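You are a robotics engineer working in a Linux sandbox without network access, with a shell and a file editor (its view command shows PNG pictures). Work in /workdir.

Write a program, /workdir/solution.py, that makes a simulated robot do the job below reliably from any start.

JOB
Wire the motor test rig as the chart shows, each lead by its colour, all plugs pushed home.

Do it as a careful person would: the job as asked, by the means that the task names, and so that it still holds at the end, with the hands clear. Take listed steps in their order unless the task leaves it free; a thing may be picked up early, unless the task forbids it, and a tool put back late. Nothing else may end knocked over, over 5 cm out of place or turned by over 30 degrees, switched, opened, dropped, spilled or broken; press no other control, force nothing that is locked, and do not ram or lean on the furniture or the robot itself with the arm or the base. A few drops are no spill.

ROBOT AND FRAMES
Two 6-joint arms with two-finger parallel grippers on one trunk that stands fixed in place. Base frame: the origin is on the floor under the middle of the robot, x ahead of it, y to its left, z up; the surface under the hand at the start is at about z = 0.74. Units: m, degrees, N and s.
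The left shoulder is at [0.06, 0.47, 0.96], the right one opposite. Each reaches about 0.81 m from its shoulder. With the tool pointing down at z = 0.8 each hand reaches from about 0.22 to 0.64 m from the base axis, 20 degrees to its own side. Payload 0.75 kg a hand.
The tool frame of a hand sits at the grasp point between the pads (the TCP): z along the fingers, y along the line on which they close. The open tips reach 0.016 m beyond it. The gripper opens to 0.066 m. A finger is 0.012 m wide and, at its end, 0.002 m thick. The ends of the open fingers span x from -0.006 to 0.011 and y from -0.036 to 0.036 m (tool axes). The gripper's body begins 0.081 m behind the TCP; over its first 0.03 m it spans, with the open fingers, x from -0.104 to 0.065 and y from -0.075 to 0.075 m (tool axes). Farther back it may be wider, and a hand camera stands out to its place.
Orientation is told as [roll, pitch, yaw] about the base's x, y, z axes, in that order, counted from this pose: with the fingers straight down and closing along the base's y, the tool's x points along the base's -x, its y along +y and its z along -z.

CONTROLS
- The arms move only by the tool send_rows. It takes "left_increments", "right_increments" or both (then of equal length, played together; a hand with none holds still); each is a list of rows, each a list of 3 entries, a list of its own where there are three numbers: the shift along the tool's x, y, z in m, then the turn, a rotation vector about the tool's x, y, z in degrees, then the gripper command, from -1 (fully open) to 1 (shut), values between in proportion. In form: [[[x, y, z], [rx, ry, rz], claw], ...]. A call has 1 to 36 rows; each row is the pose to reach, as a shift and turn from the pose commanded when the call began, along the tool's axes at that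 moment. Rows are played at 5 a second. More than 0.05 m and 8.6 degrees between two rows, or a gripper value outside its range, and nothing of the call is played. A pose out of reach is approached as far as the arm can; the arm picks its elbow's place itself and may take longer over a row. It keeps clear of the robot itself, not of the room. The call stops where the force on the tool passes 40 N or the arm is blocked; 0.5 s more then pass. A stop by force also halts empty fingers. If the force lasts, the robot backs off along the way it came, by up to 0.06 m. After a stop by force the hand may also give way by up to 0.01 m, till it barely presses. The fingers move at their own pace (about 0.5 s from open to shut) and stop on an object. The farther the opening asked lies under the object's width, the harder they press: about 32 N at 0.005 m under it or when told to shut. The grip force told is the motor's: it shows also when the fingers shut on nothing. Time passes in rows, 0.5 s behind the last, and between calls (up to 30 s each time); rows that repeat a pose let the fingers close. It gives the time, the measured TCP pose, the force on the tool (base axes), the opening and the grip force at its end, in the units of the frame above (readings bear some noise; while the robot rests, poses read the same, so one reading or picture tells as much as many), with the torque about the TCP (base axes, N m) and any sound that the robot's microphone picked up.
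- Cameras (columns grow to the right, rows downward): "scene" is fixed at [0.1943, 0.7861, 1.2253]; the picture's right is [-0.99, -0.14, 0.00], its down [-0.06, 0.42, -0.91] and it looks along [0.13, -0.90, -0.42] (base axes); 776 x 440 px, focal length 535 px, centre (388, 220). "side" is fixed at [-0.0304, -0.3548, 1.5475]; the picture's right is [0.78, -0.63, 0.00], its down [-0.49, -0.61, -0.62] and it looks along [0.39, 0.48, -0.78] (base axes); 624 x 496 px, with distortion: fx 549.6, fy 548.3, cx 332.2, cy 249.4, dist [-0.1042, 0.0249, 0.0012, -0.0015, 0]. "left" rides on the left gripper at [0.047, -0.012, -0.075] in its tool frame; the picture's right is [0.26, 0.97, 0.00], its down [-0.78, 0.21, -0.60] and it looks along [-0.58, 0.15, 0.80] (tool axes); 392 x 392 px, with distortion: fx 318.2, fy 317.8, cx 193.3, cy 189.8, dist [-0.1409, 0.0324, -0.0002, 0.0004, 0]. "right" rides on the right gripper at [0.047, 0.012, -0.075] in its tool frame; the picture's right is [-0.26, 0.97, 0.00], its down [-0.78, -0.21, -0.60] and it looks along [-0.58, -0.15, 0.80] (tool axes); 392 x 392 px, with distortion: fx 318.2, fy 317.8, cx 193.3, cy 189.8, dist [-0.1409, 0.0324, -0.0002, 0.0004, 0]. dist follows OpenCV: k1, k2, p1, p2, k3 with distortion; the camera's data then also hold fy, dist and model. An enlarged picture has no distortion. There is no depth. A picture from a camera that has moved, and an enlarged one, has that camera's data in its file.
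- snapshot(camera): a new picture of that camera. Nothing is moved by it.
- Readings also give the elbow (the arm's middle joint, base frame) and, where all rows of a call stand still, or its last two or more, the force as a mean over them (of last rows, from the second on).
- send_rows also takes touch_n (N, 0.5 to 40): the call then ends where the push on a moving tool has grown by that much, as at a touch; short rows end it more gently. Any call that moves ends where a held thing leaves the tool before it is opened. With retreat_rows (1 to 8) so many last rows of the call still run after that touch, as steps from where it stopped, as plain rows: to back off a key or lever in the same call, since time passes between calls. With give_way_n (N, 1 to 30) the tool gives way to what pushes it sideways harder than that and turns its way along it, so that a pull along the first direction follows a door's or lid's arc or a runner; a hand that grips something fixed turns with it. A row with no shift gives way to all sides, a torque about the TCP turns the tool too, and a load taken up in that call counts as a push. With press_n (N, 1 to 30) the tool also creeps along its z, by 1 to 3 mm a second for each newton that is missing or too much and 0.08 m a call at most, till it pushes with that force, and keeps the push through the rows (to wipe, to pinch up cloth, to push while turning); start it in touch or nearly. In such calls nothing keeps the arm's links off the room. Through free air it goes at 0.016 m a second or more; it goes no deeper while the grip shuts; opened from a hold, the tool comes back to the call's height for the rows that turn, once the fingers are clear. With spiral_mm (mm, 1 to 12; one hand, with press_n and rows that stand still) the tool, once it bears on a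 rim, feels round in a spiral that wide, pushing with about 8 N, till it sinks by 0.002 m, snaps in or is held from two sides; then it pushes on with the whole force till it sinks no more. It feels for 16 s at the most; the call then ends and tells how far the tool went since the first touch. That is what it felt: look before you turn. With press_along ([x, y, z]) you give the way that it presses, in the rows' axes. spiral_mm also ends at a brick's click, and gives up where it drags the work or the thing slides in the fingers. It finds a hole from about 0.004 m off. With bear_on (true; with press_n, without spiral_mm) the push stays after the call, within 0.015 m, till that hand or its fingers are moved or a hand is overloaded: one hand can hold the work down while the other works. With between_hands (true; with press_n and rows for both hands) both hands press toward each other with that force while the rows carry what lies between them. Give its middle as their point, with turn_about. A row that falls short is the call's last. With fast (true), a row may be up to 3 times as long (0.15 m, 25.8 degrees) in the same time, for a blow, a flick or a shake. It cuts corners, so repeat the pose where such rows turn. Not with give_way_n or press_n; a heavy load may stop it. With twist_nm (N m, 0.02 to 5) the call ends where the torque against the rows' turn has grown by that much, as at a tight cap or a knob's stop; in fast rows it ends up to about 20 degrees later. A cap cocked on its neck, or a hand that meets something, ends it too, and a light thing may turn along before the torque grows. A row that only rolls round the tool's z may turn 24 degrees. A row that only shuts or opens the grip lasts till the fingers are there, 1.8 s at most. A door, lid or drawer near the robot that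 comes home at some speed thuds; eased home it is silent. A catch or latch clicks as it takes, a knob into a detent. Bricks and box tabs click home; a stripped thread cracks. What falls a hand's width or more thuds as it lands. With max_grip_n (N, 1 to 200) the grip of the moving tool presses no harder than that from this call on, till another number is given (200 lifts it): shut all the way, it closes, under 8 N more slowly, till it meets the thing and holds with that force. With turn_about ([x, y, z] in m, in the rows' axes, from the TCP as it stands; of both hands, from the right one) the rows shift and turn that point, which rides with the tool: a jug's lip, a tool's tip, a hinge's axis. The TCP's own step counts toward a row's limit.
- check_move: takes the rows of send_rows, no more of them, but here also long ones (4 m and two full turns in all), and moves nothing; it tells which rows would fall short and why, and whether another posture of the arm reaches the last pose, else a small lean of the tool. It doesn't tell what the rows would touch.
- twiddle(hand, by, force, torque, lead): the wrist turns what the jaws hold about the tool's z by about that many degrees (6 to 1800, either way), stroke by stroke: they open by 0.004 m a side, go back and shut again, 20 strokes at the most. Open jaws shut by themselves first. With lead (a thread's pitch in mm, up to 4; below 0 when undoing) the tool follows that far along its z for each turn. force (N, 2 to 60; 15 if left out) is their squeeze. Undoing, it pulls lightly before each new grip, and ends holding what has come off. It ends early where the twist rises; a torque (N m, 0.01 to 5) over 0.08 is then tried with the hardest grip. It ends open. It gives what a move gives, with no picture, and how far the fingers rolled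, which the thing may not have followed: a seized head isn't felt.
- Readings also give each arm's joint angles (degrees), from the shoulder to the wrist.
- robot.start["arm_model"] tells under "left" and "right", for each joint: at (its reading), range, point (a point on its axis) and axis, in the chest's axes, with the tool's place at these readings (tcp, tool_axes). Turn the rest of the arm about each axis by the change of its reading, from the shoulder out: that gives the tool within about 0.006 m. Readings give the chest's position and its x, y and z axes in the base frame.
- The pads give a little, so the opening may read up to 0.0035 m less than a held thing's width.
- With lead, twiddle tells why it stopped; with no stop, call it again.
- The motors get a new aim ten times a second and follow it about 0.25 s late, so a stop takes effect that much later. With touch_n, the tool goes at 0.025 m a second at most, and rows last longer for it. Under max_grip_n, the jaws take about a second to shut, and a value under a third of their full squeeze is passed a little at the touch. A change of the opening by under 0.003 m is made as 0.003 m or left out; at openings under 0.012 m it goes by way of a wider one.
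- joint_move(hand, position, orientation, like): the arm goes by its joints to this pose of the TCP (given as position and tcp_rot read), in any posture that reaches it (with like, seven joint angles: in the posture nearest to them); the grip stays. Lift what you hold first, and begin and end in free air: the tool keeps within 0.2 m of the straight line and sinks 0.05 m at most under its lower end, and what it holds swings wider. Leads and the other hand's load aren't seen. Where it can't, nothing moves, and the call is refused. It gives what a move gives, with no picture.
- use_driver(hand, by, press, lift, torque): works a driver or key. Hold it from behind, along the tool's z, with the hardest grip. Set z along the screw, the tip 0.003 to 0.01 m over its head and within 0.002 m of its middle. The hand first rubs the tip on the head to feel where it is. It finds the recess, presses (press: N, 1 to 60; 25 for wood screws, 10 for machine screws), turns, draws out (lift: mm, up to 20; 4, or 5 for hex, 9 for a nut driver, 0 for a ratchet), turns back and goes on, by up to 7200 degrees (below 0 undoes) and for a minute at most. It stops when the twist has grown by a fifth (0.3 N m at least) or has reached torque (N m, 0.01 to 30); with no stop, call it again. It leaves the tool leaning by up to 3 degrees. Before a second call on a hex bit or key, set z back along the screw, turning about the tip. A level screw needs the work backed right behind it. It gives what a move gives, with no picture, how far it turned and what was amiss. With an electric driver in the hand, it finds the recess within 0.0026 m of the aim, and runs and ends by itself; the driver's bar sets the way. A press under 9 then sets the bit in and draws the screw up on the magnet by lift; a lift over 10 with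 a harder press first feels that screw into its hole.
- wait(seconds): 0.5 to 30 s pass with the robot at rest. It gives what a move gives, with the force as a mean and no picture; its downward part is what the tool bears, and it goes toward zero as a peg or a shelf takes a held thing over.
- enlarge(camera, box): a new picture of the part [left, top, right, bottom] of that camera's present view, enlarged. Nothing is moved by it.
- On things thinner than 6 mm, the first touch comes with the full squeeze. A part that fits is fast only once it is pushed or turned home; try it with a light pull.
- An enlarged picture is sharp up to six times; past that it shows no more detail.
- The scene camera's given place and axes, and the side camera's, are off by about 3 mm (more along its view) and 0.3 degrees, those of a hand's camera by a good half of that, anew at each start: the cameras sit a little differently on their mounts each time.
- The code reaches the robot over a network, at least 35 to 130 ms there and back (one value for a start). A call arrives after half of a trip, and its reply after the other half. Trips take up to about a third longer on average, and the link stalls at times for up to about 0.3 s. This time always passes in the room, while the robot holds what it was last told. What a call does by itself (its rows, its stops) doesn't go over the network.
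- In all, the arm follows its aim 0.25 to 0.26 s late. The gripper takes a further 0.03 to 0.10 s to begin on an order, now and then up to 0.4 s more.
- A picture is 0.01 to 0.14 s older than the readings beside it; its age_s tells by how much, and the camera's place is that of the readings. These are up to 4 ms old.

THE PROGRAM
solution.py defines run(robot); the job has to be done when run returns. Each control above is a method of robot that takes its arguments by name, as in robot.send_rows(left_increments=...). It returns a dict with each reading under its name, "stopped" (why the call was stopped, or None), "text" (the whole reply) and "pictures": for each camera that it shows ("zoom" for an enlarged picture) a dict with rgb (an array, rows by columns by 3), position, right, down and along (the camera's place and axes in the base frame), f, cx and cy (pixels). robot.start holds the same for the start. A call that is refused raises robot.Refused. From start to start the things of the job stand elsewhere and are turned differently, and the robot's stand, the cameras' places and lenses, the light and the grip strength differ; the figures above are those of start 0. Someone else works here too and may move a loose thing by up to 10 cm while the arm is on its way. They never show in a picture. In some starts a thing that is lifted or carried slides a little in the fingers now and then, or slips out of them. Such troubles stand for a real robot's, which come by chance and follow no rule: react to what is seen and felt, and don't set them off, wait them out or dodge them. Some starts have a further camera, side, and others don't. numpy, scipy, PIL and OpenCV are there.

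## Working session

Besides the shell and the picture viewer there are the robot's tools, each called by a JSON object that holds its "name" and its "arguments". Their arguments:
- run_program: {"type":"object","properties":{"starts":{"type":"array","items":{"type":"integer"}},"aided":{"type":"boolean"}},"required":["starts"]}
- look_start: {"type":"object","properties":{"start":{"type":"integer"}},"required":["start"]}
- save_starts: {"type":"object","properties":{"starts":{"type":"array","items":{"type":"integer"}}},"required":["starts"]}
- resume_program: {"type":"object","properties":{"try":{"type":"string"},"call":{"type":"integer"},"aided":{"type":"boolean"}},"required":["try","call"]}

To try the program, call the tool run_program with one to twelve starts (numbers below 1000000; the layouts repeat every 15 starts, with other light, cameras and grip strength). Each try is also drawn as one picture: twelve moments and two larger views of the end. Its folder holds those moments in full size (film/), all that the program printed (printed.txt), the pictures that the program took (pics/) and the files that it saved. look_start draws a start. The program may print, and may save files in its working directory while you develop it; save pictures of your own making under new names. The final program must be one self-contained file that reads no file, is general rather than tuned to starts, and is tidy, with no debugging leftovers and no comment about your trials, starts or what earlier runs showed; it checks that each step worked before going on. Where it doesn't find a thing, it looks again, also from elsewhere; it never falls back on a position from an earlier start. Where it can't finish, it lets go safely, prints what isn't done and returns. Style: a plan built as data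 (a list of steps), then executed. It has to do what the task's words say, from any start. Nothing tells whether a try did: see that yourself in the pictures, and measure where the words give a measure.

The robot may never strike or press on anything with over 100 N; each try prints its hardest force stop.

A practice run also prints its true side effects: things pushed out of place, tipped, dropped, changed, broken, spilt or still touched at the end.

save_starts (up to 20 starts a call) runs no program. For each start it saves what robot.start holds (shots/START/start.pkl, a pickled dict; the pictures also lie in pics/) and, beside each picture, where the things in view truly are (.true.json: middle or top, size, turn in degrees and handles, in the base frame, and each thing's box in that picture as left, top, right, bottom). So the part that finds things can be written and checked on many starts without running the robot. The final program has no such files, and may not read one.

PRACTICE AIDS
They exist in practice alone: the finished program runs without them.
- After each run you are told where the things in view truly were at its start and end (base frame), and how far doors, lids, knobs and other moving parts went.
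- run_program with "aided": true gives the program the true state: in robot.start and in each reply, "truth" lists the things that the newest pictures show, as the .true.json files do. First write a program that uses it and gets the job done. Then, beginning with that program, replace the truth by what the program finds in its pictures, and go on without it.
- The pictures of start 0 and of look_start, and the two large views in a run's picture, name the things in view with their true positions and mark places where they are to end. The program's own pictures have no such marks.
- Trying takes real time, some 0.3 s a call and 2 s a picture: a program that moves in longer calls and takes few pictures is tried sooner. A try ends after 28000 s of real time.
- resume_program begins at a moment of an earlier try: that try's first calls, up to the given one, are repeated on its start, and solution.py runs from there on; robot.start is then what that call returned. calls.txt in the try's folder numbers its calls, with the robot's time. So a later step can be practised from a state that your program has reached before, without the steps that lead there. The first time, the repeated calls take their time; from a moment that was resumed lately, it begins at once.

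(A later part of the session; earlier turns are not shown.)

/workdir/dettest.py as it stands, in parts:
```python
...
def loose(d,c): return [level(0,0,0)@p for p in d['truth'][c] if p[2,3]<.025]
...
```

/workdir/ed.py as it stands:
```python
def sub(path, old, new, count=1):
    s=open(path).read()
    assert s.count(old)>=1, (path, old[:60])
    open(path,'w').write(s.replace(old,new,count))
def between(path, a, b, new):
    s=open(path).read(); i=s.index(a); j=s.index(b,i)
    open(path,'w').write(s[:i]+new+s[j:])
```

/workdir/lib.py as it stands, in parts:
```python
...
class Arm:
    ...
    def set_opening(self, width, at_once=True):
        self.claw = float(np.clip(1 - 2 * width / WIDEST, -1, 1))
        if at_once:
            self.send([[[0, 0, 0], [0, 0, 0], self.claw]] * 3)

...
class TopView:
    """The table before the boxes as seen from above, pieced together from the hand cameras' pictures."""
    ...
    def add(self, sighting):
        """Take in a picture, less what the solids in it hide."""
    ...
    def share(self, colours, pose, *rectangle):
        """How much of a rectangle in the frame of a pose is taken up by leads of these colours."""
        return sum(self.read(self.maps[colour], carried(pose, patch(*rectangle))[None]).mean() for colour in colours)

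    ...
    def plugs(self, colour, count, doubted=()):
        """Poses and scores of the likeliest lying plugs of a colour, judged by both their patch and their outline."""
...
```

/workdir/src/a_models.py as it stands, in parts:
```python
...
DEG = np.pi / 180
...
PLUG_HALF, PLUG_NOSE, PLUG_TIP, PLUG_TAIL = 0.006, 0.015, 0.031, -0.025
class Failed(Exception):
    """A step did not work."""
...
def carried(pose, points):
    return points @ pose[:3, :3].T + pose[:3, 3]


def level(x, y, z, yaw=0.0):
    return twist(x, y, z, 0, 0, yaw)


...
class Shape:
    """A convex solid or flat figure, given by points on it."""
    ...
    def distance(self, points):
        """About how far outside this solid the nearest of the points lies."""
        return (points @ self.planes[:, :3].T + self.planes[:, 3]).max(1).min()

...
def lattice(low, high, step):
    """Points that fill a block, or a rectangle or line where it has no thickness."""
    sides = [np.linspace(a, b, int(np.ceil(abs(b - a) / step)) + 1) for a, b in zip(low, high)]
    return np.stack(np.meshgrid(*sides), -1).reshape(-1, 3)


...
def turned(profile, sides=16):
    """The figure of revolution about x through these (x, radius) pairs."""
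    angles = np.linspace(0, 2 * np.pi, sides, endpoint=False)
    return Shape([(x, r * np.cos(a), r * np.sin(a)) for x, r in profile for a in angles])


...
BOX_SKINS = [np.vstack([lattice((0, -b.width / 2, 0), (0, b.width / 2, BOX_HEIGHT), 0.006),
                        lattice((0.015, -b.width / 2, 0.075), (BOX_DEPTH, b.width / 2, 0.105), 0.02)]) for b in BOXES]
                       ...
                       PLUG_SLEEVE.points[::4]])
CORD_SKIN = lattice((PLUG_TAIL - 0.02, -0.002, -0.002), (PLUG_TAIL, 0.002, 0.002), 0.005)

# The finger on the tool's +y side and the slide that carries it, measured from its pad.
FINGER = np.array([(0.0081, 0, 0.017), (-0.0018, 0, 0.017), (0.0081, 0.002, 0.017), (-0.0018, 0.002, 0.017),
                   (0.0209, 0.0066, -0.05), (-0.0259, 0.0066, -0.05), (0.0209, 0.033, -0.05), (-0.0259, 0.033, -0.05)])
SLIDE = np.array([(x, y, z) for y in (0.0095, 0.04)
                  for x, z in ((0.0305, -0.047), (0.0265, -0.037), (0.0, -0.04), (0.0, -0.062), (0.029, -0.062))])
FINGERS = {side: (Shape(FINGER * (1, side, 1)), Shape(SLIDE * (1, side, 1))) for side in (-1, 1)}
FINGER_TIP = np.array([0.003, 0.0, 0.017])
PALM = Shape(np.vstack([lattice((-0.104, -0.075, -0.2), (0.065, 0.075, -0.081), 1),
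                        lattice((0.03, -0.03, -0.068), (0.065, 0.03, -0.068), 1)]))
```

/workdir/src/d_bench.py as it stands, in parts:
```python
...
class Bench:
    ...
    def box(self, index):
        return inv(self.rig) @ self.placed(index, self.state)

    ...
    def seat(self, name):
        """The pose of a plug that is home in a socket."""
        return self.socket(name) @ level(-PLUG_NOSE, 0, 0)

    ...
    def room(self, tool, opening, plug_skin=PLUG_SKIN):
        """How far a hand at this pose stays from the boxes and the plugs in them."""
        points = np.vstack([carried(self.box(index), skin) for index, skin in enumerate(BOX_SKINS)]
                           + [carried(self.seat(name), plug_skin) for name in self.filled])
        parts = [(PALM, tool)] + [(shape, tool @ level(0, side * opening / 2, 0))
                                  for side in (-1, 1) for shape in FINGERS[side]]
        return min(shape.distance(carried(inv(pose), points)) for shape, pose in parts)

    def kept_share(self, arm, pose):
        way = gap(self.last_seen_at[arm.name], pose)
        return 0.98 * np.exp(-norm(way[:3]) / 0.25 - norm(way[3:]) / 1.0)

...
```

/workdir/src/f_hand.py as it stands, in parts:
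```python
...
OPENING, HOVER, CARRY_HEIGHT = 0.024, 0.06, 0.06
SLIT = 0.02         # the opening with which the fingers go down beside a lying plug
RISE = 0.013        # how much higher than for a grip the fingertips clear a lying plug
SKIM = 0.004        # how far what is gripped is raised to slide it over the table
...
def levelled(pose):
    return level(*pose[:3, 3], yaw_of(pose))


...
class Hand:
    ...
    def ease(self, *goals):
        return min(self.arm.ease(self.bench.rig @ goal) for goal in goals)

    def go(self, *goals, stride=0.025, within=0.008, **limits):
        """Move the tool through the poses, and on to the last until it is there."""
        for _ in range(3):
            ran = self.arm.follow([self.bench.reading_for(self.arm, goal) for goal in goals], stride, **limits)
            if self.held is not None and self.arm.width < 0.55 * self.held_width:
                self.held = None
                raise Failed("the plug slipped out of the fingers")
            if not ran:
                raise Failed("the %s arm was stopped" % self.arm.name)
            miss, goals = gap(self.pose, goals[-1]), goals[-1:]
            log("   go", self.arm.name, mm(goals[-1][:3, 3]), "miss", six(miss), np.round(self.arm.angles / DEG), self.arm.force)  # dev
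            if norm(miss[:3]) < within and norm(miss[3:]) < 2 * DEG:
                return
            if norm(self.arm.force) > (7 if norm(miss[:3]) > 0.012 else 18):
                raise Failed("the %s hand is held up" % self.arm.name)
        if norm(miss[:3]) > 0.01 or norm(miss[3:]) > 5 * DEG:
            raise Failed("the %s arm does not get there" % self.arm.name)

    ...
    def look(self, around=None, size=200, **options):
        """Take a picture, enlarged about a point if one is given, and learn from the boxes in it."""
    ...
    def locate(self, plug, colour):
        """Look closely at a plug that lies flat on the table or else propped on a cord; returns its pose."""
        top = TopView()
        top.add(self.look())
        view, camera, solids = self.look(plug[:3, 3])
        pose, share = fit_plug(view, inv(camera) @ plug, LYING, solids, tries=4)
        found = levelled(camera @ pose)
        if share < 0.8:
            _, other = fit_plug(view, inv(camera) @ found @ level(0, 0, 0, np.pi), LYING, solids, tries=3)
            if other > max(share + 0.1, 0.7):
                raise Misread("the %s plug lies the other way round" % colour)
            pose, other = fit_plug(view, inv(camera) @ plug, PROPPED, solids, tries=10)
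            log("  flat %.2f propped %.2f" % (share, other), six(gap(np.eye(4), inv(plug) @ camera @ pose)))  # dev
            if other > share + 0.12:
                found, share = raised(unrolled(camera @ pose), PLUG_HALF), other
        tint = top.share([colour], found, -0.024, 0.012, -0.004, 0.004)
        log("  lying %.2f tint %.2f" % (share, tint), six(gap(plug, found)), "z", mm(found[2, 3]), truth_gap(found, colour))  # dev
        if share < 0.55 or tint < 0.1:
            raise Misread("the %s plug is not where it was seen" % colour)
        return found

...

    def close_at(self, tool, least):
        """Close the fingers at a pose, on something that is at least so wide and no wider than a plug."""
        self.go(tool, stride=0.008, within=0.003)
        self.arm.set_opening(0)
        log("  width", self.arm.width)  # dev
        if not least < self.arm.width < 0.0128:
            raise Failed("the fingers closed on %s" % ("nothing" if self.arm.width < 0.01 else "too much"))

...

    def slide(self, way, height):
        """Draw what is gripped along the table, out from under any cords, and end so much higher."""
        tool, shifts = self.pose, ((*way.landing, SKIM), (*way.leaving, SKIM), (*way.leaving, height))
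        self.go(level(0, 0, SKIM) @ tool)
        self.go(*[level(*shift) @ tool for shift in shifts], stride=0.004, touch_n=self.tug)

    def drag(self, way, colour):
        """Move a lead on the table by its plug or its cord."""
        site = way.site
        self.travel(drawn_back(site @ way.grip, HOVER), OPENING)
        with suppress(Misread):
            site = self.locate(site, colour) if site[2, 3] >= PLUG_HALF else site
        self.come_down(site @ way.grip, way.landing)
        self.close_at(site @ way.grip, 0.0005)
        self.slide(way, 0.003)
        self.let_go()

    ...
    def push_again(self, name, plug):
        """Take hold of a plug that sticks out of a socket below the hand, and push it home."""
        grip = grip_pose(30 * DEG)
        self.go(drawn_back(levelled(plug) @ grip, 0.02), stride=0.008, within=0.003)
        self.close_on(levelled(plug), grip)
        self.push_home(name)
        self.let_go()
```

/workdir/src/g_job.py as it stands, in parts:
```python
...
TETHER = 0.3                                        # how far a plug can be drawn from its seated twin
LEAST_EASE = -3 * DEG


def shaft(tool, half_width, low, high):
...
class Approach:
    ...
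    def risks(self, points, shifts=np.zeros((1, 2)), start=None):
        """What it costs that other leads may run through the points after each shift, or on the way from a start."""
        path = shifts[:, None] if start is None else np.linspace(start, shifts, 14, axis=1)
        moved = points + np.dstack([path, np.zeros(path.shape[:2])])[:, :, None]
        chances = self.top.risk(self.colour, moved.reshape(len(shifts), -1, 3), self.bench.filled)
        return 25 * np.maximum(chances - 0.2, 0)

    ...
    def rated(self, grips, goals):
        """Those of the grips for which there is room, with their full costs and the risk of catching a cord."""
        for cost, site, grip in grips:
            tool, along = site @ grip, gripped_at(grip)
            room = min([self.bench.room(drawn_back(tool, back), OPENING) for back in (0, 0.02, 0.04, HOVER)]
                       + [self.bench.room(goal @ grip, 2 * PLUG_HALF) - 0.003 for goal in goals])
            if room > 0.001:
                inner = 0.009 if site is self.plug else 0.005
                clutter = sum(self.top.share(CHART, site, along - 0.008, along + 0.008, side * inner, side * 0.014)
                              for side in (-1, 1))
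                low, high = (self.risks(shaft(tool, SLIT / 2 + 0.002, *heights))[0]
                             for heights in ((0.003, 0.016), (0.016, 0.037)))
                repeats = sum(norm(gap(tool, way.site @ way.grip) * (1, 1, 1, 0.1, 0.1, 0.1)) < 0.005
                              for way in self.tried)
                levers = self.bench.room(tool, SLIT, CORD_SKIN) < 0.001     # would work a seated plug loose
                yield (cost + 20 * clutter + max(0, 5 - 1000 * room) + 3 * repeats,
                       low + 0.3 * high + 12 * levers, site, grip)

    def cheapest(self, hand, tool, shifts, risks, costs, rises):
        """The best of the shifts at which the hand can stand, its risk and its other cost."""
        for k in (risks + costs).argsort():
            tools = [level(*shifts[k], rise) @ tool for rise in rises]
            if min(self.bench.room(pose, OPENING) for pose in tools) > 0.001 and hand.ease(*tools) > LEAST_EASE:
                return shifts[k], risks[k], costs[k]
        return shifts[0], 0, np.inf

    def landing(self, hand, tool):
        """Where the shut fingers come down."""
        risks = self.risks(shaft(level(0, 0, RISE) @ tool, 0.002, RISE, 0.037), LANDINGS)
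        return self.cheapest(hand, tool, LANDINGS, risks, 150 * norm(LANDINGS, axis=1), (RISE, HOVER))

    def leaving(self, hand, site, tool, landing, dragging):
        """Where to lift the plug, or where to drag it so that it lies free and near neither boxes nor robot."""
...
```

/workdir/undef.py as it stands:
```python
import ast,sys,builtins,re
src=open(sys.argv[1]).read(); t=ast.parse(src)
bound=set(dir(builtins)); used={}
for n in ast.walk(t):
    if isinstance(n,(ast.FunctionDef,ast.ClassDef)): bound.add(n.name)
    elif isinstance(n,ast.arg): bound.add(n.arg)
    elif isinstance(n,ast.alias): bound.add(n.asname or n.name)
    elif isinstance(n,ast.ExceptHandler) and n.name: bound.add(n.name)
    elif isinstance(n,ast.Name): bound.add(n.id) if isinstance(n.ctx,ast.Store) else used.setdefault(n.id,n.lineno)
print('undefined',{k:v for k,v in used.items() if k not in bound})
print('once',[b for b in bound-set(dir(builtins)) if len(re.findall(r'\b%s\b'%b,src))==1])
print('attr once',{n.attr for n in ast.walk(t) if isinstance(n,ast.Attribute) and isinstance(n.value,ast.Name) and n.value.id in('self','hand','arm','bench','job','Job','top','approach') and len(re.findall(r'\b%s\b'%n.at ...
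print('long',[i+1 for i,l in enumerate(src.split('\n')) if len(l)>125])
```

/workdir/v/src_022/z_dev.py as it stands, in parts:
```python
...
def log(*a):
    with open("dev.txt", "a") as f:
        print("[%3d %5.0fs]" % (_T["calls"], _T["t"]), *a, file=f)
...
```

View /workdir/v/a.png

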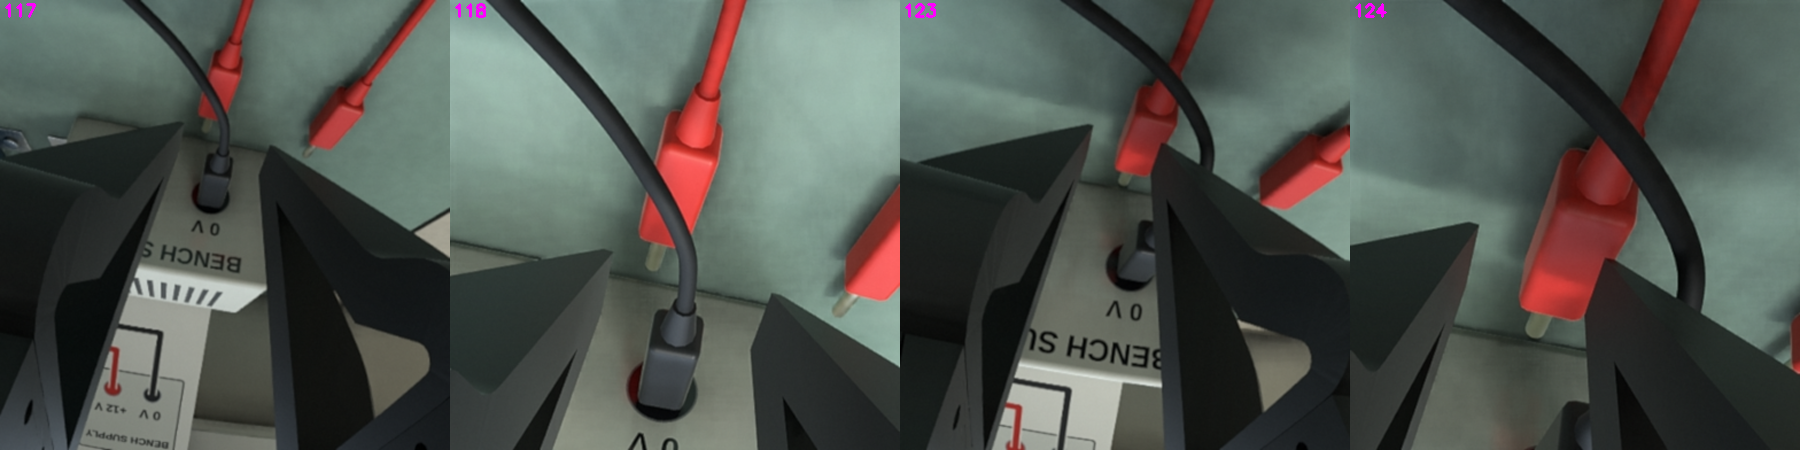

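```bash
cd /workdir && grep "lying" runs/0[12]*/dev.txt | grep tint | sed 's/  */ /g' | python3 -c "
import sys,re
n=0
for l in sys.stdin:
    m=re.search(r'lying (\S+) tint (\S+)',l); n+=1
    if float(m[2])<0.3 or float(m[1])<0.6: print(l.strip()[5:170].replace('/dev.txt',''))
print(n)"
```

```text
014_start12:[332 552s] lying 0.48 tint 0.54 [-12. 4. 1.6] mm [0.6 0. 2.7] deg z 7.6 TRUE[-1 -3 -1] 6
014_start12:[435 708s] lying 0.47 tint 0.89 [-0.2 -0.2 -0.2] mm [ 0.9 -0. 1.9] deg z 7.5 TRUE[-1 -1 -3] 0
014_start12:[455 746s] lying 0.52 tint 0.89 [-0.3 -0.8 -0.3] mm [ 1. -0.3 1. ] deg z 7.5 TRUE[-1 -1 -3] -0
014_start12:[474 784s] lying 0.47 tint 0.86 [-3. 0.7 0. ] mm [0.2 0.2 5.7] deg z 6.0 TRUE[-1 1 -8] 2
014_start12:[486 804s] lying 0.48 tint 0.49 [-8.4 5.3 -3.1] mm [ 1.5 -0.1 -10.7] deg z 2.9 TRUE[ -2 15 -10] -12
014_start12:[537 872s] lying 0.50 tint 0.82 [-0.1 -4.6 1.3] mm [-0.6 0.1 2.1] deg z 8.1 TRUE[ 1 -5 -7] 9
014_start12:[552 896s] lying 0.48 tint 0.50 [-6. 9.5 -4.2] mm [ 0.8 -0.2 -10.2] deg z 2.6 TRUE[ -6 8 -11] -4
014_start12:[567 920s] lying 0.58 tint 0.89 [-3.4 -4.6 1.7] mm [ 0.4 0.4 -2.7] deg z 8.1 TRUE[ 1 -5 -6] 0
014_start12:[570 922s] lying 0.55 tint 0.98 [ 3.1 5.5 -1.9] mm [0.8 0.2 2.1] deg z 6.2 TRUE[ 2 -8 -7] -0
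014_start13:[335 680s] lying 0.53 tint 0.42 [0.2 1.5 0.6] mm [-0.2 -0.4 0.3] deg z 6.6 TRUE[-2 1 -5] -180
014_start13:[339 686s] lying 0.54 tint 0.40 [ 0.3 -0.5 -0.4] mm [-0.1 -0.4 0.1] deg z 6.2 TRUE[-2 0 -5] -180
014_start13:[342 688s] lying 0.53 tint 0.42 [1.9 1.2 1.7] mm [ 0. -1.1 0.8] deg z 7.9 TRUE[ 0 1 -3] -179
014_start13:[651 1251s] lying 0.47 tint 0.30 [ 0.4 6.2 -0. ] mm [ 0.5 -0.5 -14.3] deg z 6.0 TRUE[-264 356 -29] 1
016_start13:[368 569s] lying 0.54 tint 0.12 [-10.2 3.8 0. ] mm [-12.9 6. 4.8] deg z 6.0 TRUE[ -4 -15 -2] 10
016_start13:[381 595s] lying 0.48 tint 0.30 [-8.9 7.3 2.7] mm [0. 0. 2.8] deg z 8.7 TRUE[-2 -4 1] 9
017_start10:[168 250s] lying 0.51 tint 0.87 [1.3 3.2 1.8] mm [ 0. 0. -8.2] deg z 11.1 TRUE[-16 14 1] 5
017_start10:[375 553s] lying 0.51 tint 0.57 [8.1 3.5 1.5] mm [ 0.5 0.3 -6.1] deg z 8.0 TRUE[-10 12 -3] 10
017_start10:[595 922s] lying 0.61 tint 0.28 [-4.8 1.5 0. ] mm [12.1 7.6 -3.2] deg z 6.0 TRUE[-60 20 -31] 52
017_start10:[601 929s] lying 0.52 tint 0.06 [-5. -0.6 -1.7] mm [-12.5 -6.9 -3.8] deg z 4.3 TRUE[-65 20 -33] 49
017_start7:[356 497s] lying 0.58 tint 0.87 [-4. 3.9 8.1] mm [-6.8 0.9 -1.6] deg z 14.1 TRUE[-2 5 -4] 2
017_start7:[366 509s] lying 0.51 tint 0.20 [0. 3.1 4.9] mm [-7.6 1.5 -0.7] deg z 19.8 TRUE[-5 -2 -4] -7
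017_start7:[386 549s] lying 0.30 tint 0.07 [ 6.7 11.1 3.9] mm [ 0. 0. -1.4] deg z 9.9 TRUE[ 8 26 -6] 10
019_start10:[166 252s] lying 0.45 tint 0.95 [-1.2 -1.6 -0.5] mm [ 0. 0. -1.4] deg z 4.6 TRUE[-8 2 -4] 18
019_start10:[358 536s] lying 0.48 tint 0.42 [ 2. -3.1 4.4] mm [ 0. 0. -1.2] deg z 10.4 TRUE[-32 30 0] -105
019_start10:[379 572s] lying 0.60 tint 0.12 [ 1.9 -4.9 1.7] mm [0. 0. 0.5] deg z 9.2 TRUE[-10 14 0] -21
019_start10:[448 684s] lying 0.58 tint 0.95 [-3.8 3.1 1.7] mm [ 0. 0. -2.3] deg z 7.7 TRUE[-7 7 -3] -128
019_start13:[123 212s] lying 0.32 tint 0.67 [-3.1 6.9 -1.5] mm [ 0. 0. -8.4] deg z 4.5 TRUE[-1 8 -3] 15
019_start13:[571 910s] lying 0.49 tint 0.52 [-4.8 3.1 -3.4] mm [0. 0. 0.1] deg z 2.6 TRUE[-6 19 -4] -12
021_start2:[ 85 138s] lying 0.41 tint 0.99 [5.3 3. 1.9] mm [0. 0. 2.2] deg z 7.0 TRUE[-2 0 -1] 4
021_start2:[349 595s] lying 0.80 tint 0.13 [ 0.6 0.6 -0.1] mm [0. 0. 2.] deg z 5.9 TRUE[0 0 1] -0
022_start1:[288 437s] lying 0.82 tint 0.20 [-0.2 -0.3 -0.6] mm [ 0. 0. -1.3] deg z 5.4 TRUE[ 6 -3 -1] -0
022_start1:[344 546s] lying 0.81 tint 0.15 [ 1.6 -1. 0. ] mm [-1.1 -0.9 -1.2] deg z 6.0 TRUE[ 7 -4 -1] -0
022_start1:[562 915s] lying 0.73 tint 0.14 [ 0.9 -0.5 -0.7] mm [0. 0. 0.7] deg z 5.3 TRUE[ 6 -3 -2] -0
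023_start14:[381 614s] lying 0.83 tint 0.05 [-1.1 1.6 0.2] mm [0. 0. 0.5] deg z 6.2 TRUE[3 5 0] 0
025_start106:[212 310s] lying 0.84 tint 0.23 [ 1.1 0. -0.5] mm [0. 0. 0.3] deg z 5.5
025_start107:[371 649s] lying 0.76 tint 0.00 [ 1.2 -0.7 -0.5] mm [0. 0. 6.6] deg z 5.5
025_start116:[362 593s] lying 0.89 tint 0.00 [-0.3 0. 0.2] mm [0. 0. 0.1] deg z 6.2
025_start116:[372 616s] lying 0.86 tint 0.00 [-0.7 0.2 0.5] mm [0. 0. 1.4] deg z 6.5
025_start116:[382 639s] lying 0.93 tint 0.00 [-0.5 0.1 0.4] mm [0. 0. 2.] deg z 6.4
025_start116:[462 797s] lying 0.89 tint 0.01 [-0.6 -0.2 0.2] mm [0. 0. 1.] deg z 6.2
025_start116:[489 855s] lying 0.85 tint 0.09 [-0.6 0. 0.2] mm [0. 0. 0.3] deg z 6.2
025_start116:[515 915s] lying 0.87 tint 0.00 [-0.6 -0.2 -0.2] mm [0. 0. 0.1] deg z 5.8
025_start116:[525 937s] lying 0.87 tint 0.00 [-0.3 -0.6 0.5] mm [0. 0. 0.7] deg z 6.5
025_start116:[547 981s] lying 0.87 tint 0.15 [0.1 0.1 0.3] mm [0. 0. 0.] deg z 6.3
803
```

```bash
cd /workdir && cat > e3.py <<'EOF'
from ed import *
A,D,F,G='src/a_models.py','src/d_bench.py','src/f_hand.py','src/g_job.py'
sub(A,"CORD_SKIN = lattice((PLUG_TAIL - 0.02, -0.002, -0.002), (PLUG_TAIL, 0.002, 0.002), 0.005)\n",
 "CORD_SKIN = turned([(PLUG_TAIL - length, 0.002 + 0.2 * length) for length in np.linspace(0, 0.03, 7)], 8).points\n")
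sub(A,"FINGER_TIP = np.array","SHUT_FINGERS = [Shape(np.vstack([part, part * (1, -1, 1)])) for part in (FINGER, SLIDE)]\nFINGER_TIP = np.array")
between(D,'        """How far a hand at this pose stays','    def kept_share','''        """How far a hand at this pose, with the gap between its fingers, stays from the boxes and their plugs."""
        points = carried(inv(tool), np.vstack([carried(self.box(index), skin) for index, skin in enumerate(BOX_SKINS)]
                                              + [carried(self.seat(name), plug_skin) for name in self.filled]))
        as_if_shut = points - np.clip(points, -opening / 2, opening / 2) * (0, 1, 0)
        return min(PALM.distance(points), *[shape.distance(as_if_shut) for shape in SHUT_FINGERS])

    def levers(self, tool, opening):
        """Whether a hand at this pose would bear on the stiff start of a seated plug's cord and work it loose."""
        return self.room(tool, opening, CORD_SKIN) < 0.001

''')
sub(G,'''                levers = self.bench.room(tool, SLIT, CORD_SKIN) < 0.001     # would work a seated plug loose
''','')
sub(G,"low + 0.3 * high + 12 * levers, site, grip)","low + 0.3 * high + LEVERING * self.bench.levers(tool, SLIT), site, grip)")
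between(G,"    def cheapest(","    def landing(",'''    def cheapest(self, hand, tool, shifts, risks, costs, rises):
        """The best of the shifts at which the hand can stand, its risk and its other cost."""
        best = shifts[0], 0, np.inf
        for k in (risks + costs).argsort():
            if risks[k] + costs[k] >= sum(best[1:]):
                break
            tools = [level(*shifts[k], rise) @ tool for rise in rises]
            risk = risks[k] + LEVERING * self.bench.levers(tools[0], 2 * PLUG_HALF)
            if (risk + costs[k] < sum(best[1:]) and min(self.bench.room(pose, OPENING) for pose in tools) > 0.001
                    and hand.ease(*tools) > LEAST_EASE):
                best = shifts[k], risk, costs[k]
        return best

''')
sub(G,"LEAST_EASE = -3 * DEG\n","LEAST_EASE = -3 * DEG\nLEVERING = 14                                       # the risk of bearing on a seated plug's cord\n")
# locate: outline alone
sub(F,'''        top = TopView()
        top.add(self.look())
        view, camera, solids = self.look(plug[:3, 3])
''','''        self.look()
        view, camera, solids = self.look(plug[:3, 3])
''')
sub(F,'''        tint = top.share([colour], found, -0.024, 0.012, -0.004, 0.004)
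''','')
sub(F,'"  lying %.2f tint %.2f" % (share, tint)','"  lying %.2f" % share')
sub(F,"if share < 0.55 or tint < 0.1:","if share < 0.55:")
# widths
between(F,"    def close_at(","    def slide(",'''    def close_at(self, tool, least, most=0.0128):
        """Close the fingers at a pose, on something whose width lies between these limits."""
        self.go(tool, stride=0.008, within=0.003)
        self.arm.set_opening(0)
        log("  width", self.arm.width)  # dev
        if not least < self.arm.width < most:
            raise Failed("the fingers closed on %s" % ("nothing" if self.arm.width < 0.01 else "too much"))

    def close_on(self, plug, grip, **limits):
        self.close_at(plug @ grip, 0.009, **limits)
        self.held, self.held_width, self.lifted_from = inv(grip), self.arm.width, None

''')
sub(F,"        self.close_on(levelled(plug), grip)\n","        self.close_on(levelled(plug), grip, most=0.018)     # it may have rolled onto its corners\n")
sub(F,'''        self.held = None
        self.arm.set_opening(OPENING)
        self.go(drawn_back''','''        """Draw the hand back, open unless it is shut on nothing."""
        self.held = None
        if self.arm.width > EMPTY:
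            self.arm.set_opening(OPENING)
        self.go(drawn_back''')
sub(F,"self.close_at(site @ way.grip, 0.0005)","self.close_at(site @ way.grip, EMPTY)")
sub(F,"RISE = 0.013 ","EMPTY = 0.0005      # fingers that shut further than this hold nothing\nRISE = 0.013 ")
EOF
python3 e3.py && ./build.sh /dev/null && python3 chtest.py 025_start106:208:black 025_start106:160:black 025_start107:114:red 025_start107:165:red 025_start118:346:blue 025_start116:127:red 2>&1 | cut -c1-170; grep -h " width" runs/02[2-5]*/dev.txt | awk '{print $NF}' | sort -n | head -40 | tr '\n' ' '
```

```text
Traceback (most recent call last):
  File "/workdir/chtest.py", line 24, in <module>
    seq=[q for q in seqs(run) if any(int(n)==int(call) for n,_,_ in q)][0]
        ~~~~~~~~~~~~~~~~~~~~~~~~~~~~~~~~~~~~~~~~~~~~~~~~~~~~~~~~~~~~~~~^^^
IndexError: list index out of range
0.0 0.0 0.0012 0.0012 0.0015 0.0015 0.0015 0.0015 0.0017 0.0017 0.0019 0.002 0.0022 0.0023 0.0023 0.0023 0.0025 0.0027 0.0106 0.0106 0.0106 0.0106 0.0106 0.0106 0.0107 0.0107 0.0107 0.0107 0.0108 0.0108 0.0108 0.0108 0.0108 0.0108 0.0108 0.0108 0.0108 0.0108 0.0108 0.0108 
```

```bash
cd /workdir && ls runs/025_start106/tops | grep pkl | tr '\n' ' '; echo; ls runs/025_start107/tops | grep pkl | tr '\n' ' ' | cut -c1-400;  echo; ls runs/025_start118/tops | grep pkl | tr '\n' ' '; echo; ls runs/025_start116/tops | grep pkl | tr '\n' ' ' | cut -c1-300
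```

```text
025.pkl 027.pkl 030.pkl 032.pkl 034.pkl 036.pkl 038.pkl 040.pkl 042.pkl 093.pkl 151.pkl 153.pkl 155.pkl 157.pkl 159.pkl 161.pkl 199.pkl 201.pkl 203.pkl 205.pkl 207.pkl 209.pkl 219.pkl 221.pkl 223.pkl 225.pkl 227.pkl 229.pkl 242.pkl 276.pkl 313.pkl 317.pkl 321.pkl 358.pkl 360.pkl 362.pkl 415.pkl 417.pkl 419.pkl 421.pkl 424.pkl 426.pkl 439.pkl 
026.pkl 028.pkl 030.pkl 033.pkl 035.pkl 037.pkl 039.pkl 073.pkl 107.pkl 109.pkl 111.pkl 113.pkl 115.pkl 131.pkl 133.pkl 135.pkl 137.pkl 139.pkl 160.pkl 162.pkl 164.pkl 166.pkl 179.pkl 181.pkl 183.pkl 198.pkl 200.pkl 202.pkl 204.pkl 206.pkl 221.pkl 223.pkl 225.pkl 261.pkl 296.pkl 298.pkl 300.pkl 313.pkl 315.pkl 317.pkl 352.pkl 355.pkl 358.pkl 361.pkl 364.pkl 367.pkl 376.pkl 379.pkl 382.pkl 385.pkl 

025.pkl 027.pkl 029.pkl 031.pkl 034.pkl 036.pkl 038.pkl 073.pkl 075.pkl 077.pkl 113.pkl 115.pkl 117.pkl 120.pkl 122.pkl 126.pkl 129.pkl 164.pkl 167.pkl 170.pkl 183.pkl 185.pkl 187.pkl 250.pkl 252.pkl 254.pkl 290.pkl 292.pkl 294.pkl 330.pkl 332.pkl 334.pkl 337.pkl 339.pkl 342.pkl 344.pkl 347.pkl 382.pkl 384.pkl 386.pkl 388.pkl 390.pkl 392.pkl 405.pkl 407.pkl 409.pkl 
025.pkl 027.pkl 029.pkl 031.pkl 034.pkl 036.pkl 038.pkl 040.pkl 043.pkl 082.pkl 084.pkl 087.pkl 124.pkl 126.pkl 128.pkl 163.pkl 165.pkl 167.pkl 203.pkl 205.pkl 207.pkl 242.pkl 244.pkl 246.pkl 281.pkl 283.pkl 286.pkl 322.pkl 324.pkl 326.pkl 339.pkl 341.pkl 343.pkl 355.pkl 357.pkl 359.pkl 365.pkl 367.
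```

```bash
cd /workdir && python3 chtest.py 025_start106:209:black 025_start106:161:black 025_start107:115:red 025_start107:166:red 025_start118:347:blue 025_start116:128:red 2>&1 | cut -c1-170
```

```text
025_start106:209:black choose  [-30.1  63.9] -23 None
025_start106:209:black choose drag [-30.1  63.9] -23 ('-10.4 r[6.0, 0.0, 0.0] left tilt 5 along -53', [0.0, 8.0], [-36.0, 60.0])
   0.1s 0.9s score 0.83 [1.  1.  1.  1.  1.  0.5 0.2]
025_start106:161:black choose  [-33.8 116.3] -12 ('-0.9 r[0.0, 0.0, 0.0] left tilt 20 along -3', [0.0, 0.0], [-36.0, 0.0])
025_start106:161:black choose drag [-33.8 116.3] -12 ('5.5 r[0.0, 0.0, 0.0] left tilt 10 along -39', [0.0, 0.0], [-36.0, 12.0])
   1.5s 3.0s score 0.87 [1.  1.  1.  1.  1.  0.7 0.2]
025_start106:161:black choose  [-42.8  65.5] -11 ('-32.8 r[18.7, 14.0, 0.0] left tilt 25 along -3', [0.0, 16.0], [-36.0, 24.0])
025_start106:161:black choose drag [-42.8  65.5] -11 ('-7.6 r[6.0, 0.0, 0.0] left tilt 25 along -39', [0.0, -8.0], [-36.0, -36.0])
   1.7s 2.2s score 0.80 [1.  1.  1.  1.  1.  1.  0.9]
025_start107:115:red choose  [-39.6 273.8] -4 ('3.9 r[0.0, 0.0, 0.0] left tilt 25 along -3', [0.0, 0.0], [-36.0, 0.0])
025_start107:115:red choose drag [-39.6 273.8] -4 ('5.8 r[0.0, 0.0, 0.0] left tilt 10 along -39', [0.0, 0.0], [-36.0, 0.0])
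   1.3s 2.9s score 1.11 [1.  1.  1.  1.  1.  0.9 0.9]
025_start107:115:red choose  [-43.8 221.5] -4 ('-25.0 r[15.4, 14.0, 0.0] left tilt 30 along -3', [0.0, -8.0], [-48.0, 24.0])
025_start107:115:red choose drag [-43.8 221.5] -4 ('3.9 r[0.0, 0.0, 0.5] left tilt 10 along -53', [0.0, 0.0], [-36.0, 36.0])
   1.6s 6.6s score 1.09 [1.  1.  1.  1.  1.  1.  0.9]
025_start107:166:red choose  [-39.7 273.7] -4 ('5.1 r[0.0, 0.0, 0.0] left tilt 25 along -3', [0.0, 0.0], [-36.0, 0.0])
025_start107:166:red choose drag [-39.7 273.7] -4 ('6.2 r[0.0, 0.0, 0.0] left tilt 10 along -0', [0.0, 0.0], [-36.0, 0.0])
   1.1s 2.1s score 1.10 [1. 1. 1. 1. 1. 1. 1.]
025_start107:166:red choose  [-51.5 229.5] -4 ('-11.8 r[14.0, 0.0, 0.0] left tilt 30 along -8', [-16.0, 0.0], [-24.0, 24.0])
025_start107:166:red choose drag [-51.5 229.5] -4 ('5.5 r[0.0, 0.0, 0.5] left tilt 10 along -39', [0.0, 0.0], [-24.0, 24.0])
   1.4s 3.3s score 0.80 [1. 1. 1. 1. 1. 1. 1.]
025_start118:347:blue choose  [-65.6  -7. ] -12 ('4.9 r[0.0, 0.0, 0.0] right tilt 35 along -8', [0.0, 0.0], [-12.0, 12.0])
025_start118:347:blue choose drag [-65.6  -7. ] -12 ('5.7 r[0.0, 0.0, 0.0] right tilt 10 along -39', [0.0, 0.0], [-36.0, 12.0])
   0.4s 5.6s score 1.08 [1.  1.  1.  1.  1.  0.9 0.9]
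025_start118:347:blue choose  [-33.5  61.5] -4 ('-53.3 r[14.8, 14.0, 20.0] left tilt 30 along -8', [-8.0, -8.0], [-36.0, 24.0])
025_start118:347:blue choose drag [-33.5  61.5] -4 ('-17.7 r[0.0, 0.0, 20.0] left tilt 10 along -122', [0.0, 0.0], [-36.0, 12.0])
   0.9s 6.5s score 0.77 [1.  0.9 1.  0.9 0.9 0.9 0.9]
025_start116:128:red choose  [-63.2 278.6] -4 ('7.5 r[0.0, 0.0, 0.0] left tilt 25 along -3', [0.0, 0.0], [-12.0, 0.0])
025_start116:128:red choose drag [-63.2 278.6] -4 ('8.0 r[0.0, 0.0, 0.0] left tilt 10 along 0', [0.0, 0.0], [-12.0, 24.0])
   0.3s 0.6s score 1.11 [1. 1. 1. 1. 1. 1. 1.]
025_start116:128:red choose  [-66.2 226.3] -4 ('4.5 r[0.0, 0.0, 0.0] left tilt 30 along -8', [0.0, 0.0], [-12.0, 24.0])
025_start116:128:red choose drag [-66.2 226.3] -4 ('5.8 r[0.0, 0.0, 0.5] left tilt 10 along -39', [0.0, 0.0], [-12.0, 24.0])
   0.3s 2.4s score 1.09 [1. 1. 1. 1. 1. 1. 1.]
```

View /workdir/v/a.png

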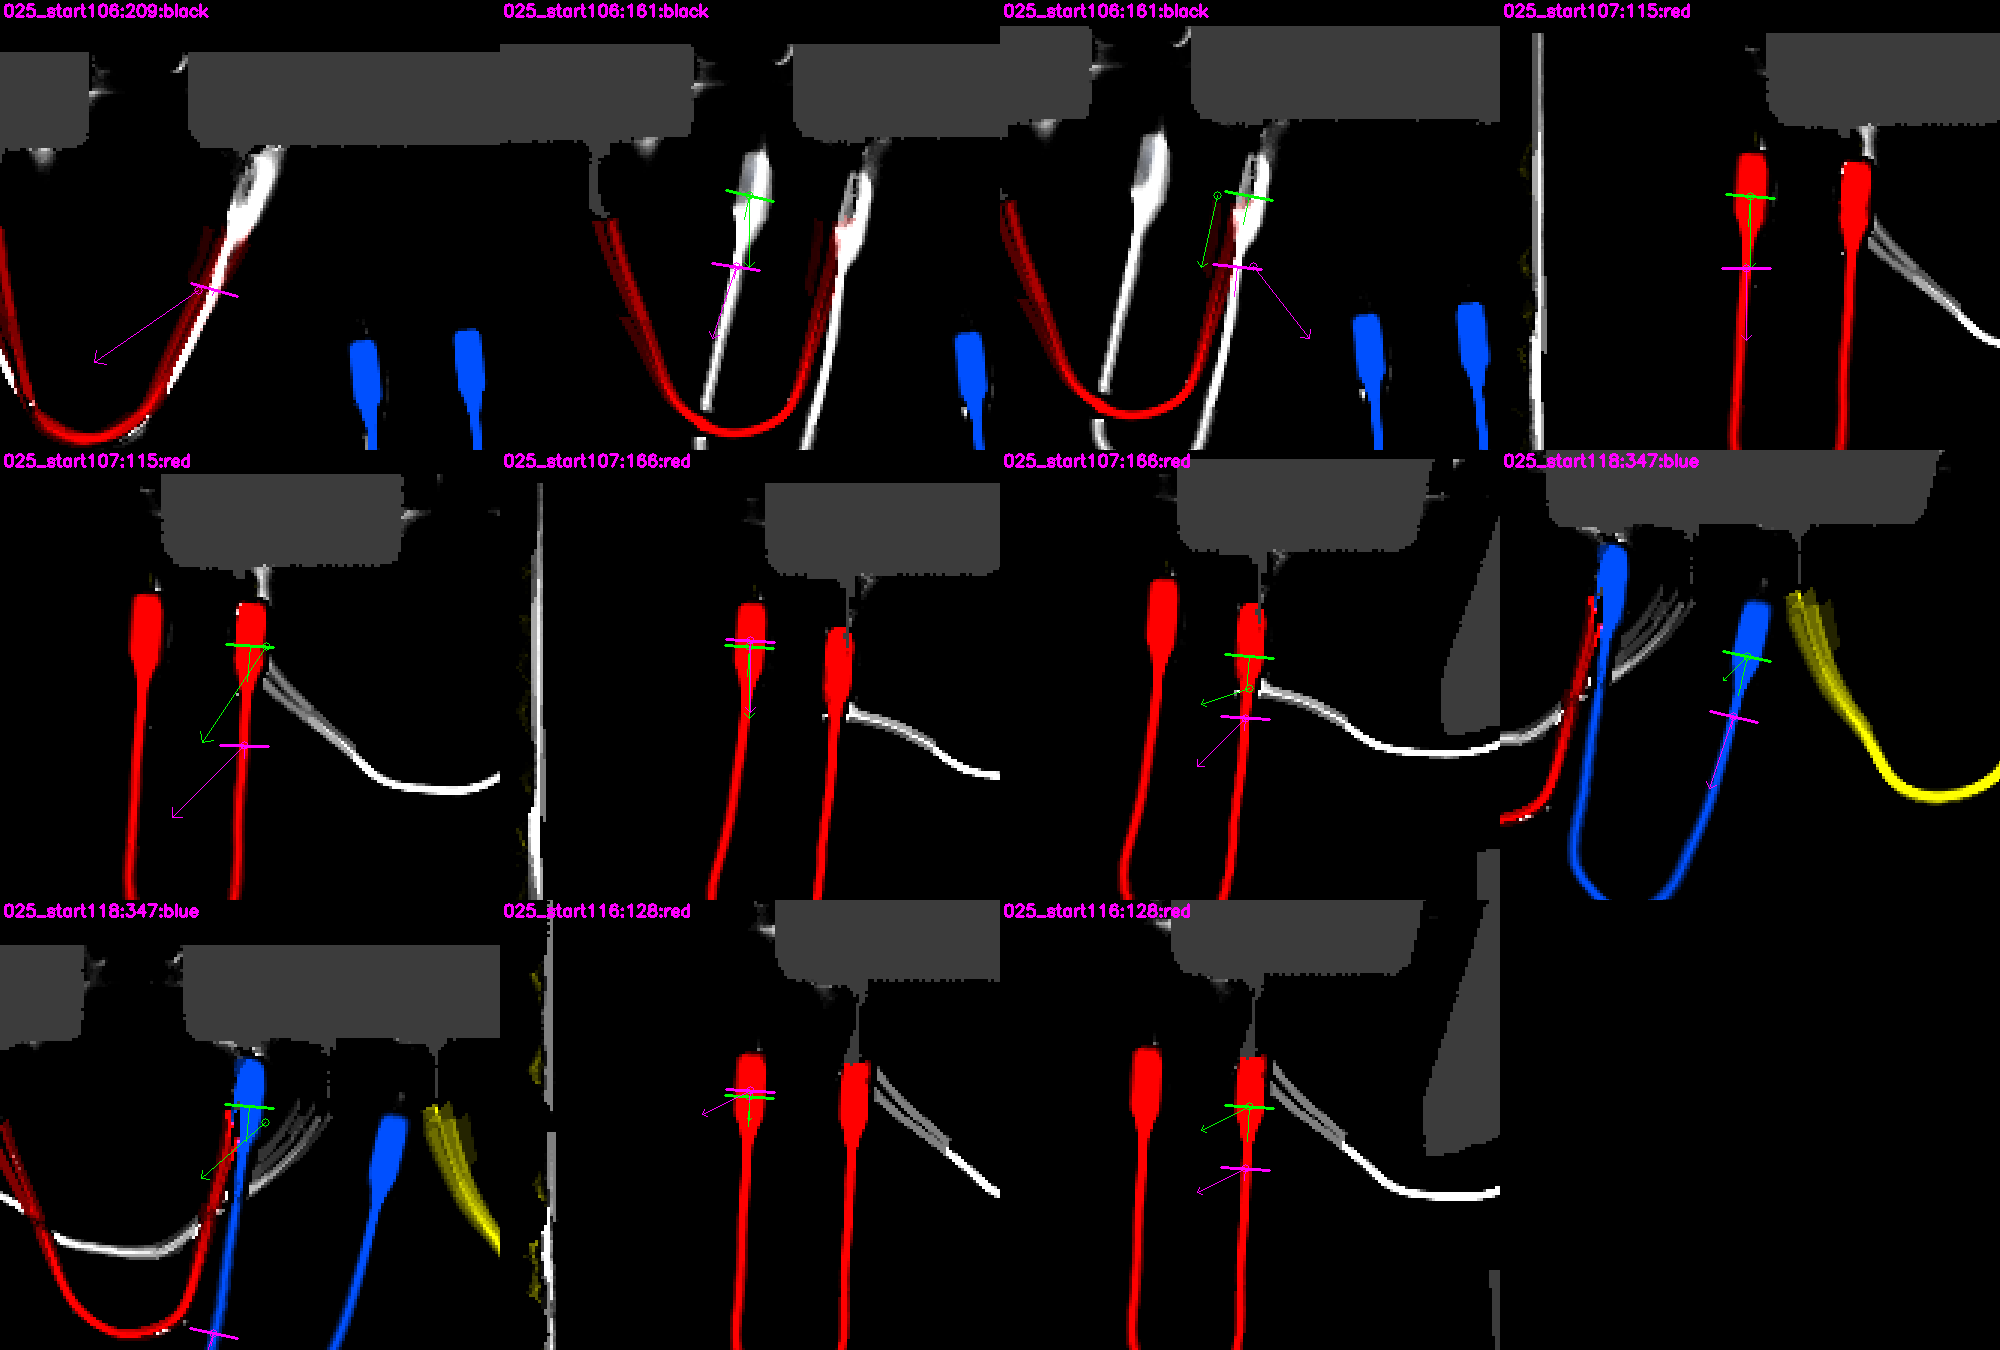

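```bash
cd /workdir && cp solution.py v/solution_026.py && grep -v '# dev$' lib.py > /tmp/f.py; python3 undef.py /tmp/f.py; awk 'length>120' /tmp/f.py
```

```text
undefined {}
once []
attr once set()
long []
```

{"name": "run_program", "arguments": {"starts": [121,122,128,131]}}

```text
start 121: the program ran to its end; ended at 720 s after 460 calls; force stops 0; side effects: none; picture: runs/026_start121/film.png
truly, at the start (base frame, m): black test lead middle [0.334, 0.249, 0.743]; black banana plug middle [0.432, 0.256, 0.746], turned -101.0 degrees; black banana plug middle [0.422, 0.205, 0.746], turned -101.0 degrees; red test lead middle [0.318, 0.399, 0.743]; red banana plug middle [0.416, 0.386, 0.746], turned -113.0 degrees; red banana plug middle [0.395, 0.338, 0.746], turned -113.0 degrees; yellow test lead middle [0.242, -0.057, 0.743]; yellow banana plug middle [0.317, 0.007, 0.746], turned -65.0 degrees; yellow banana plug middle [0.339, -0.04, 0.746], turned -65.0 degrees; blue test lead middle [0.252, 0.11, 0.743]; blue banana plug middle [0.344, 0.147, 0.746], turned -84.0 degrees; blue banana plug middle [0.349, 0.095, 0.746], turned -84.0 degrees; wiring chart middle [0.645, 0.065, 0.873], turned -89.0 degrees; blue resistor block middle [0.362, -0.348, 0.765], turned -90.0 degrees
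truly, at the end (base frame, m): black test lead middle [0.374, 0.265, 0.764]; black banana plug middle [0.45, 0.367, 0.774], turned -90.0 degrees; black banana plug middle [0.45, 0.164, 0.774], turned -90.0 degrees; red test lead middle [0.36, 0.264, 0.757]; red banana plug middle [0.45, 0.323, 0.774], turned -90.0 degrees; red banana plug middle [0.45, 0.206, 0.774], turned -90.0 degrees; yellow test lead middle [0.367, 0.027, 0.758]; yellow banana plug middle [0.45, 0.116, 0.774], turned -90.0 degrees; yellow banana plug middle [0.45, -0.043, 0.774], turned -90.0 degrees; blue test lead middle [0.368, 0.004, 0.759]; blue banana plug middle [0.45, 0.074, 0.774], turned -90.0 degrees; blue banana plug middle [0.45, -0.087, 0.774], turned -90.0 degrees; capacitor block middle [0.362, -0.4, 0.766], turned -90.0 degrees; blue resistor block middle [0.362, -0.348, 0.765], turned -90.0 degrees; lamp block middle [0.362, -0.452, 0.768], turned -90.0 degrees; block holder middle [0.397, -0.4, 0.748], turned -90.0 degrees
Step connect black: the fingers closed on nothing.

start 122: the program ran to its end; ended at 727 s after 443 calls; force stops 0; side effects: none; picture: runs/026_start122/film.png
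truly, at the start (base frame, m): black test lead middle [0.388, 0.095, 0.743]; black banana plug middle [0.486, 0.105, 0.746], turned -99.0 degrees; black banana plug middle [0.478, 0.054, 0.746], turned -99.0 degrees; red test lead middle [0.378, 0.244, 0.743]; red banana plug middle [0.475, 0.263, 0.746], turned -94.0 degrees; red banana plug middle [0.471, 0.211, 0.746], turned -94.0 degrees; yellow test lead middle [0.306, -0.243, 0.743]; yellow banana plug middle [0.383, -0.18, 0.746], turned -66.0 degrees; yellow banana plug middle [0.404, -0.228, 0.746], turned -66.0 degrees; blue test lead middle [0.354, -0.058, 0.743]; blue banana plug middle [0.428, 0.007, 0.746], turned -64.0 degrees; blue banana plug middle [0.451, -0.04, 0.746], turned -64.0 degrees; blue resistor block middle [0.412, -0.498, 0.765], turned -90.0 degrees; transistor block middle [0.482, -0.498, 0.766], turned -90.0 degrees; wiring chart middle [0.716, 0.032, 0.873], turned -87.0 degrees; capacitor block middle [0.412, -0.55, 0.766], turned -90.0 degrees
truly, at the end (base frame, m): black test lead middle [0.424, 0.114, 0.763]; black banana plug middle [0.5, 0.217, 0.774], turned -89.0 degrees; black banana plug middle [0.5, 0.014, 0.774], turned -90.0 degrees; red test lead middle [0.41, 0.112, 0.758]; red banana plug middle [0.5, 0.173, 0.774], turned -90.0 degrees; red banana plug middle [0.5, 0.056, 0.774], turned -90.0 degrees; yellow test lead middle [0.415, -0.112, 0.758]; yellow banana plug middle [0.5, -0.034, 0.774], turned -90.0 degrees; yellow banana plug middle [0.5, -0.193, 0.774], turned -90.0 degrees; blue test lead middle [0.416, -0.152, 0.758]; blue banana plug middle [0.5, -0.076, 0.774], turned -90.0 degrees; blue banana plug middle [0.5, -0.237, 0.774], turned -90.0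 degrees; blue resistor block middle [0.412, -0.498, 0.765], turned -90.0 degrees; capacitor block middle [0.412, -0.55, 0.766], turned -90.0 degrees; transistor block middle [0.482, -0.498, 0.766], turned -90.0 degrees; lamp block middle [0.412, -0.602, 0.768], turned -90.0 degrees
Step inspect OUT A: the plug in OUT A stood out and was pushed again.

start 128: the program ran to its end; ended at 982 s after 639 calls; force stops 3, the hardest at 59 N; side effects: none; picture: runs/026_start128/film.png
truly, at the start (base frame, m): black test lead middle [0.311, 0.049, 0.743]; black banana plug middle [0.385, 0.114, 0.746], turned -64.0 degrees; black banana plug middle [0.408, 0.068, 0.746], turned -64.0 degrees; red test lead middle [0.314, 0.158, 0.743]; red banana plug middle [0.397, 0.212, 0.746], turned -72.0 degrees; red banana plug middle [0.413, 0.163, 0.746], turned -72.0 degrees; yellow test lead middle [0.284, -0.211, 0.743]; yellow banana plug middle [0.383, -0.217, 0.746], turned -109.0 degrees; yellow banana plug middle [0.366, -0.266, 0.746], turned -109.0 degrees; blue test lead middle [0.327, -0.044, 0.743]; blue banana plug middle [0.414, 0.003, 0.746], turned -77.0 degrees; blue banana plug middle [0.425, -0.047, 0.746], turned -77.0 degrees; wiring chart middle [0.669, 0.002, 0.873], turned -91.0 degrees
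truly, at the end (base frame, m): black test lead middle [0.383, 0.133, 0.776]; black banana plug middle [0.45, 0.217, 0.774], turned -90.0 degrees; black banana plug middle [0.45, 0.014, 0.774], turned -90.0 degrees; red test lead middle [0.36, 0.112, 0.757]; red banana plug middle [0.45, 0.173, 0.774], turned -90.0 degrees; red banana plug middle [0.45, 0.056, 0.774], turned -90.0 degrees; yellow test lead middle [0.368, -0.119, 0.756]; yellow banana plug middle [0.45, -0.034, 0.774], turned -90.0 degrees; yellow banana plug middle [0.45, -0.193, 0.774], turned -90.0 degrees; blue test lead middle [0.371, -0.146, 0.757]; blue banana plug middle [0.45, -0.076, 0.774], turned -90.0 degrees; blue banana plug middle [0.45, -0.237, 0.774], turned -90.0 degrees; blue resistor block middle [0.362, -0.498, 0.765], turned -90.0 degrees; capacitor block middle [0.362, -0.55, 0.766], turned -90.0 degrees; transistor block middle [0.432, -0.498, 0.766], turned -90.0 degrees; block holder middle [0.397, -0.55, 0.748], turned -90.0 degrees
Step connect red: the left arm was stopped.
Step connect red: the left arm was stopped.
Step connect yellow: the plug sits badly in the fingers.
Step inspect IN -: the plug in IN - stood out and was pushed again.

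start 131: the program ran to its end; ended at 829 s after 506 calls; force stops 0; side effects: none; picture: runs/026_start131/film.png
truly, at the start (base frame, m): black test lead middle [0.27, 0.047, 0.744]; black banana plug middle [0.373, 0.061, 0.746], turned -92.0 degrees; black banana plug middle [0.355, 0.006, 0.746], turned -96.0 degrees; red test lead middle [0.306, 0.198, 0.743]; red banana plug middle [0.403, 0.218, 0.746], turned -94.0 degrees; red banana plug middle [0.4, 0.166, 0.746], turned -94.0 degrees; yellow test lead middle [0.327, -0.268, 0.743]; yellow banana plug middle [0.419, -0.231, 0.746], turned -83.0 degrees; yellow banana plug middle [0.425, -0.282, 0.746], turned -83.0 degrees; blue test lead middle [0.301, -0.019, 0.743]; blue banana plug middle [0.397, -0.038, 0.746], turned -117.0 degrees; blue banana plug middle [0.375, -0.086, 0.746], turned -118.0 degrees; wiring chart middle [0.66, -0.029, 0.873], turned -91.0 degrees
truly, at the end (base frame, m): black test lead middle [0.374, 0.063, 0.762]; black banana plug middle [0.45, 0.167, 0.774], turned -90.0 degrees; black banana plug middle [0.45, -0.036, 0.774], turned -90.0 degrees; red test lead middle [0.36, 0.072, 0.758]; red banana plug middle [0.45, 0.123, 0.774], turned -90.0 degrees; red banana plug middle [0.45, 0.006, 0.774], turned -90.0 degrees; yellow test lead middle [0.365, -0.165, 0.758]; yellow banana plug middle [0.45, -0.243, 0.774], turned -90.0 degrees; blue test lead middle [0.366, -0.209, 0.76]; blue banana plug middle [0.45, -0.126, 0.774], turned -90.0 degrees; blue banana plug middle [0.45, -0.287, 0.774], turned -90.0 degrees; blue resistor block middle [0.362, -0.548, 0.765], turned -90.0 degrees; capacitor block middle [0.362, -0.6, 0.766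], turned -90.0 degrees; transistor block middle [0.432, -0.548, 0.766], turned -90.0 degrees; block holder middle [0.397, -0.6, 0.748], turned -90.0 degrees; purple resistor block middle [0.432, -0.6, 0.765], turned -90.0 degrees
Step connect blue: the right hand is held up.
```

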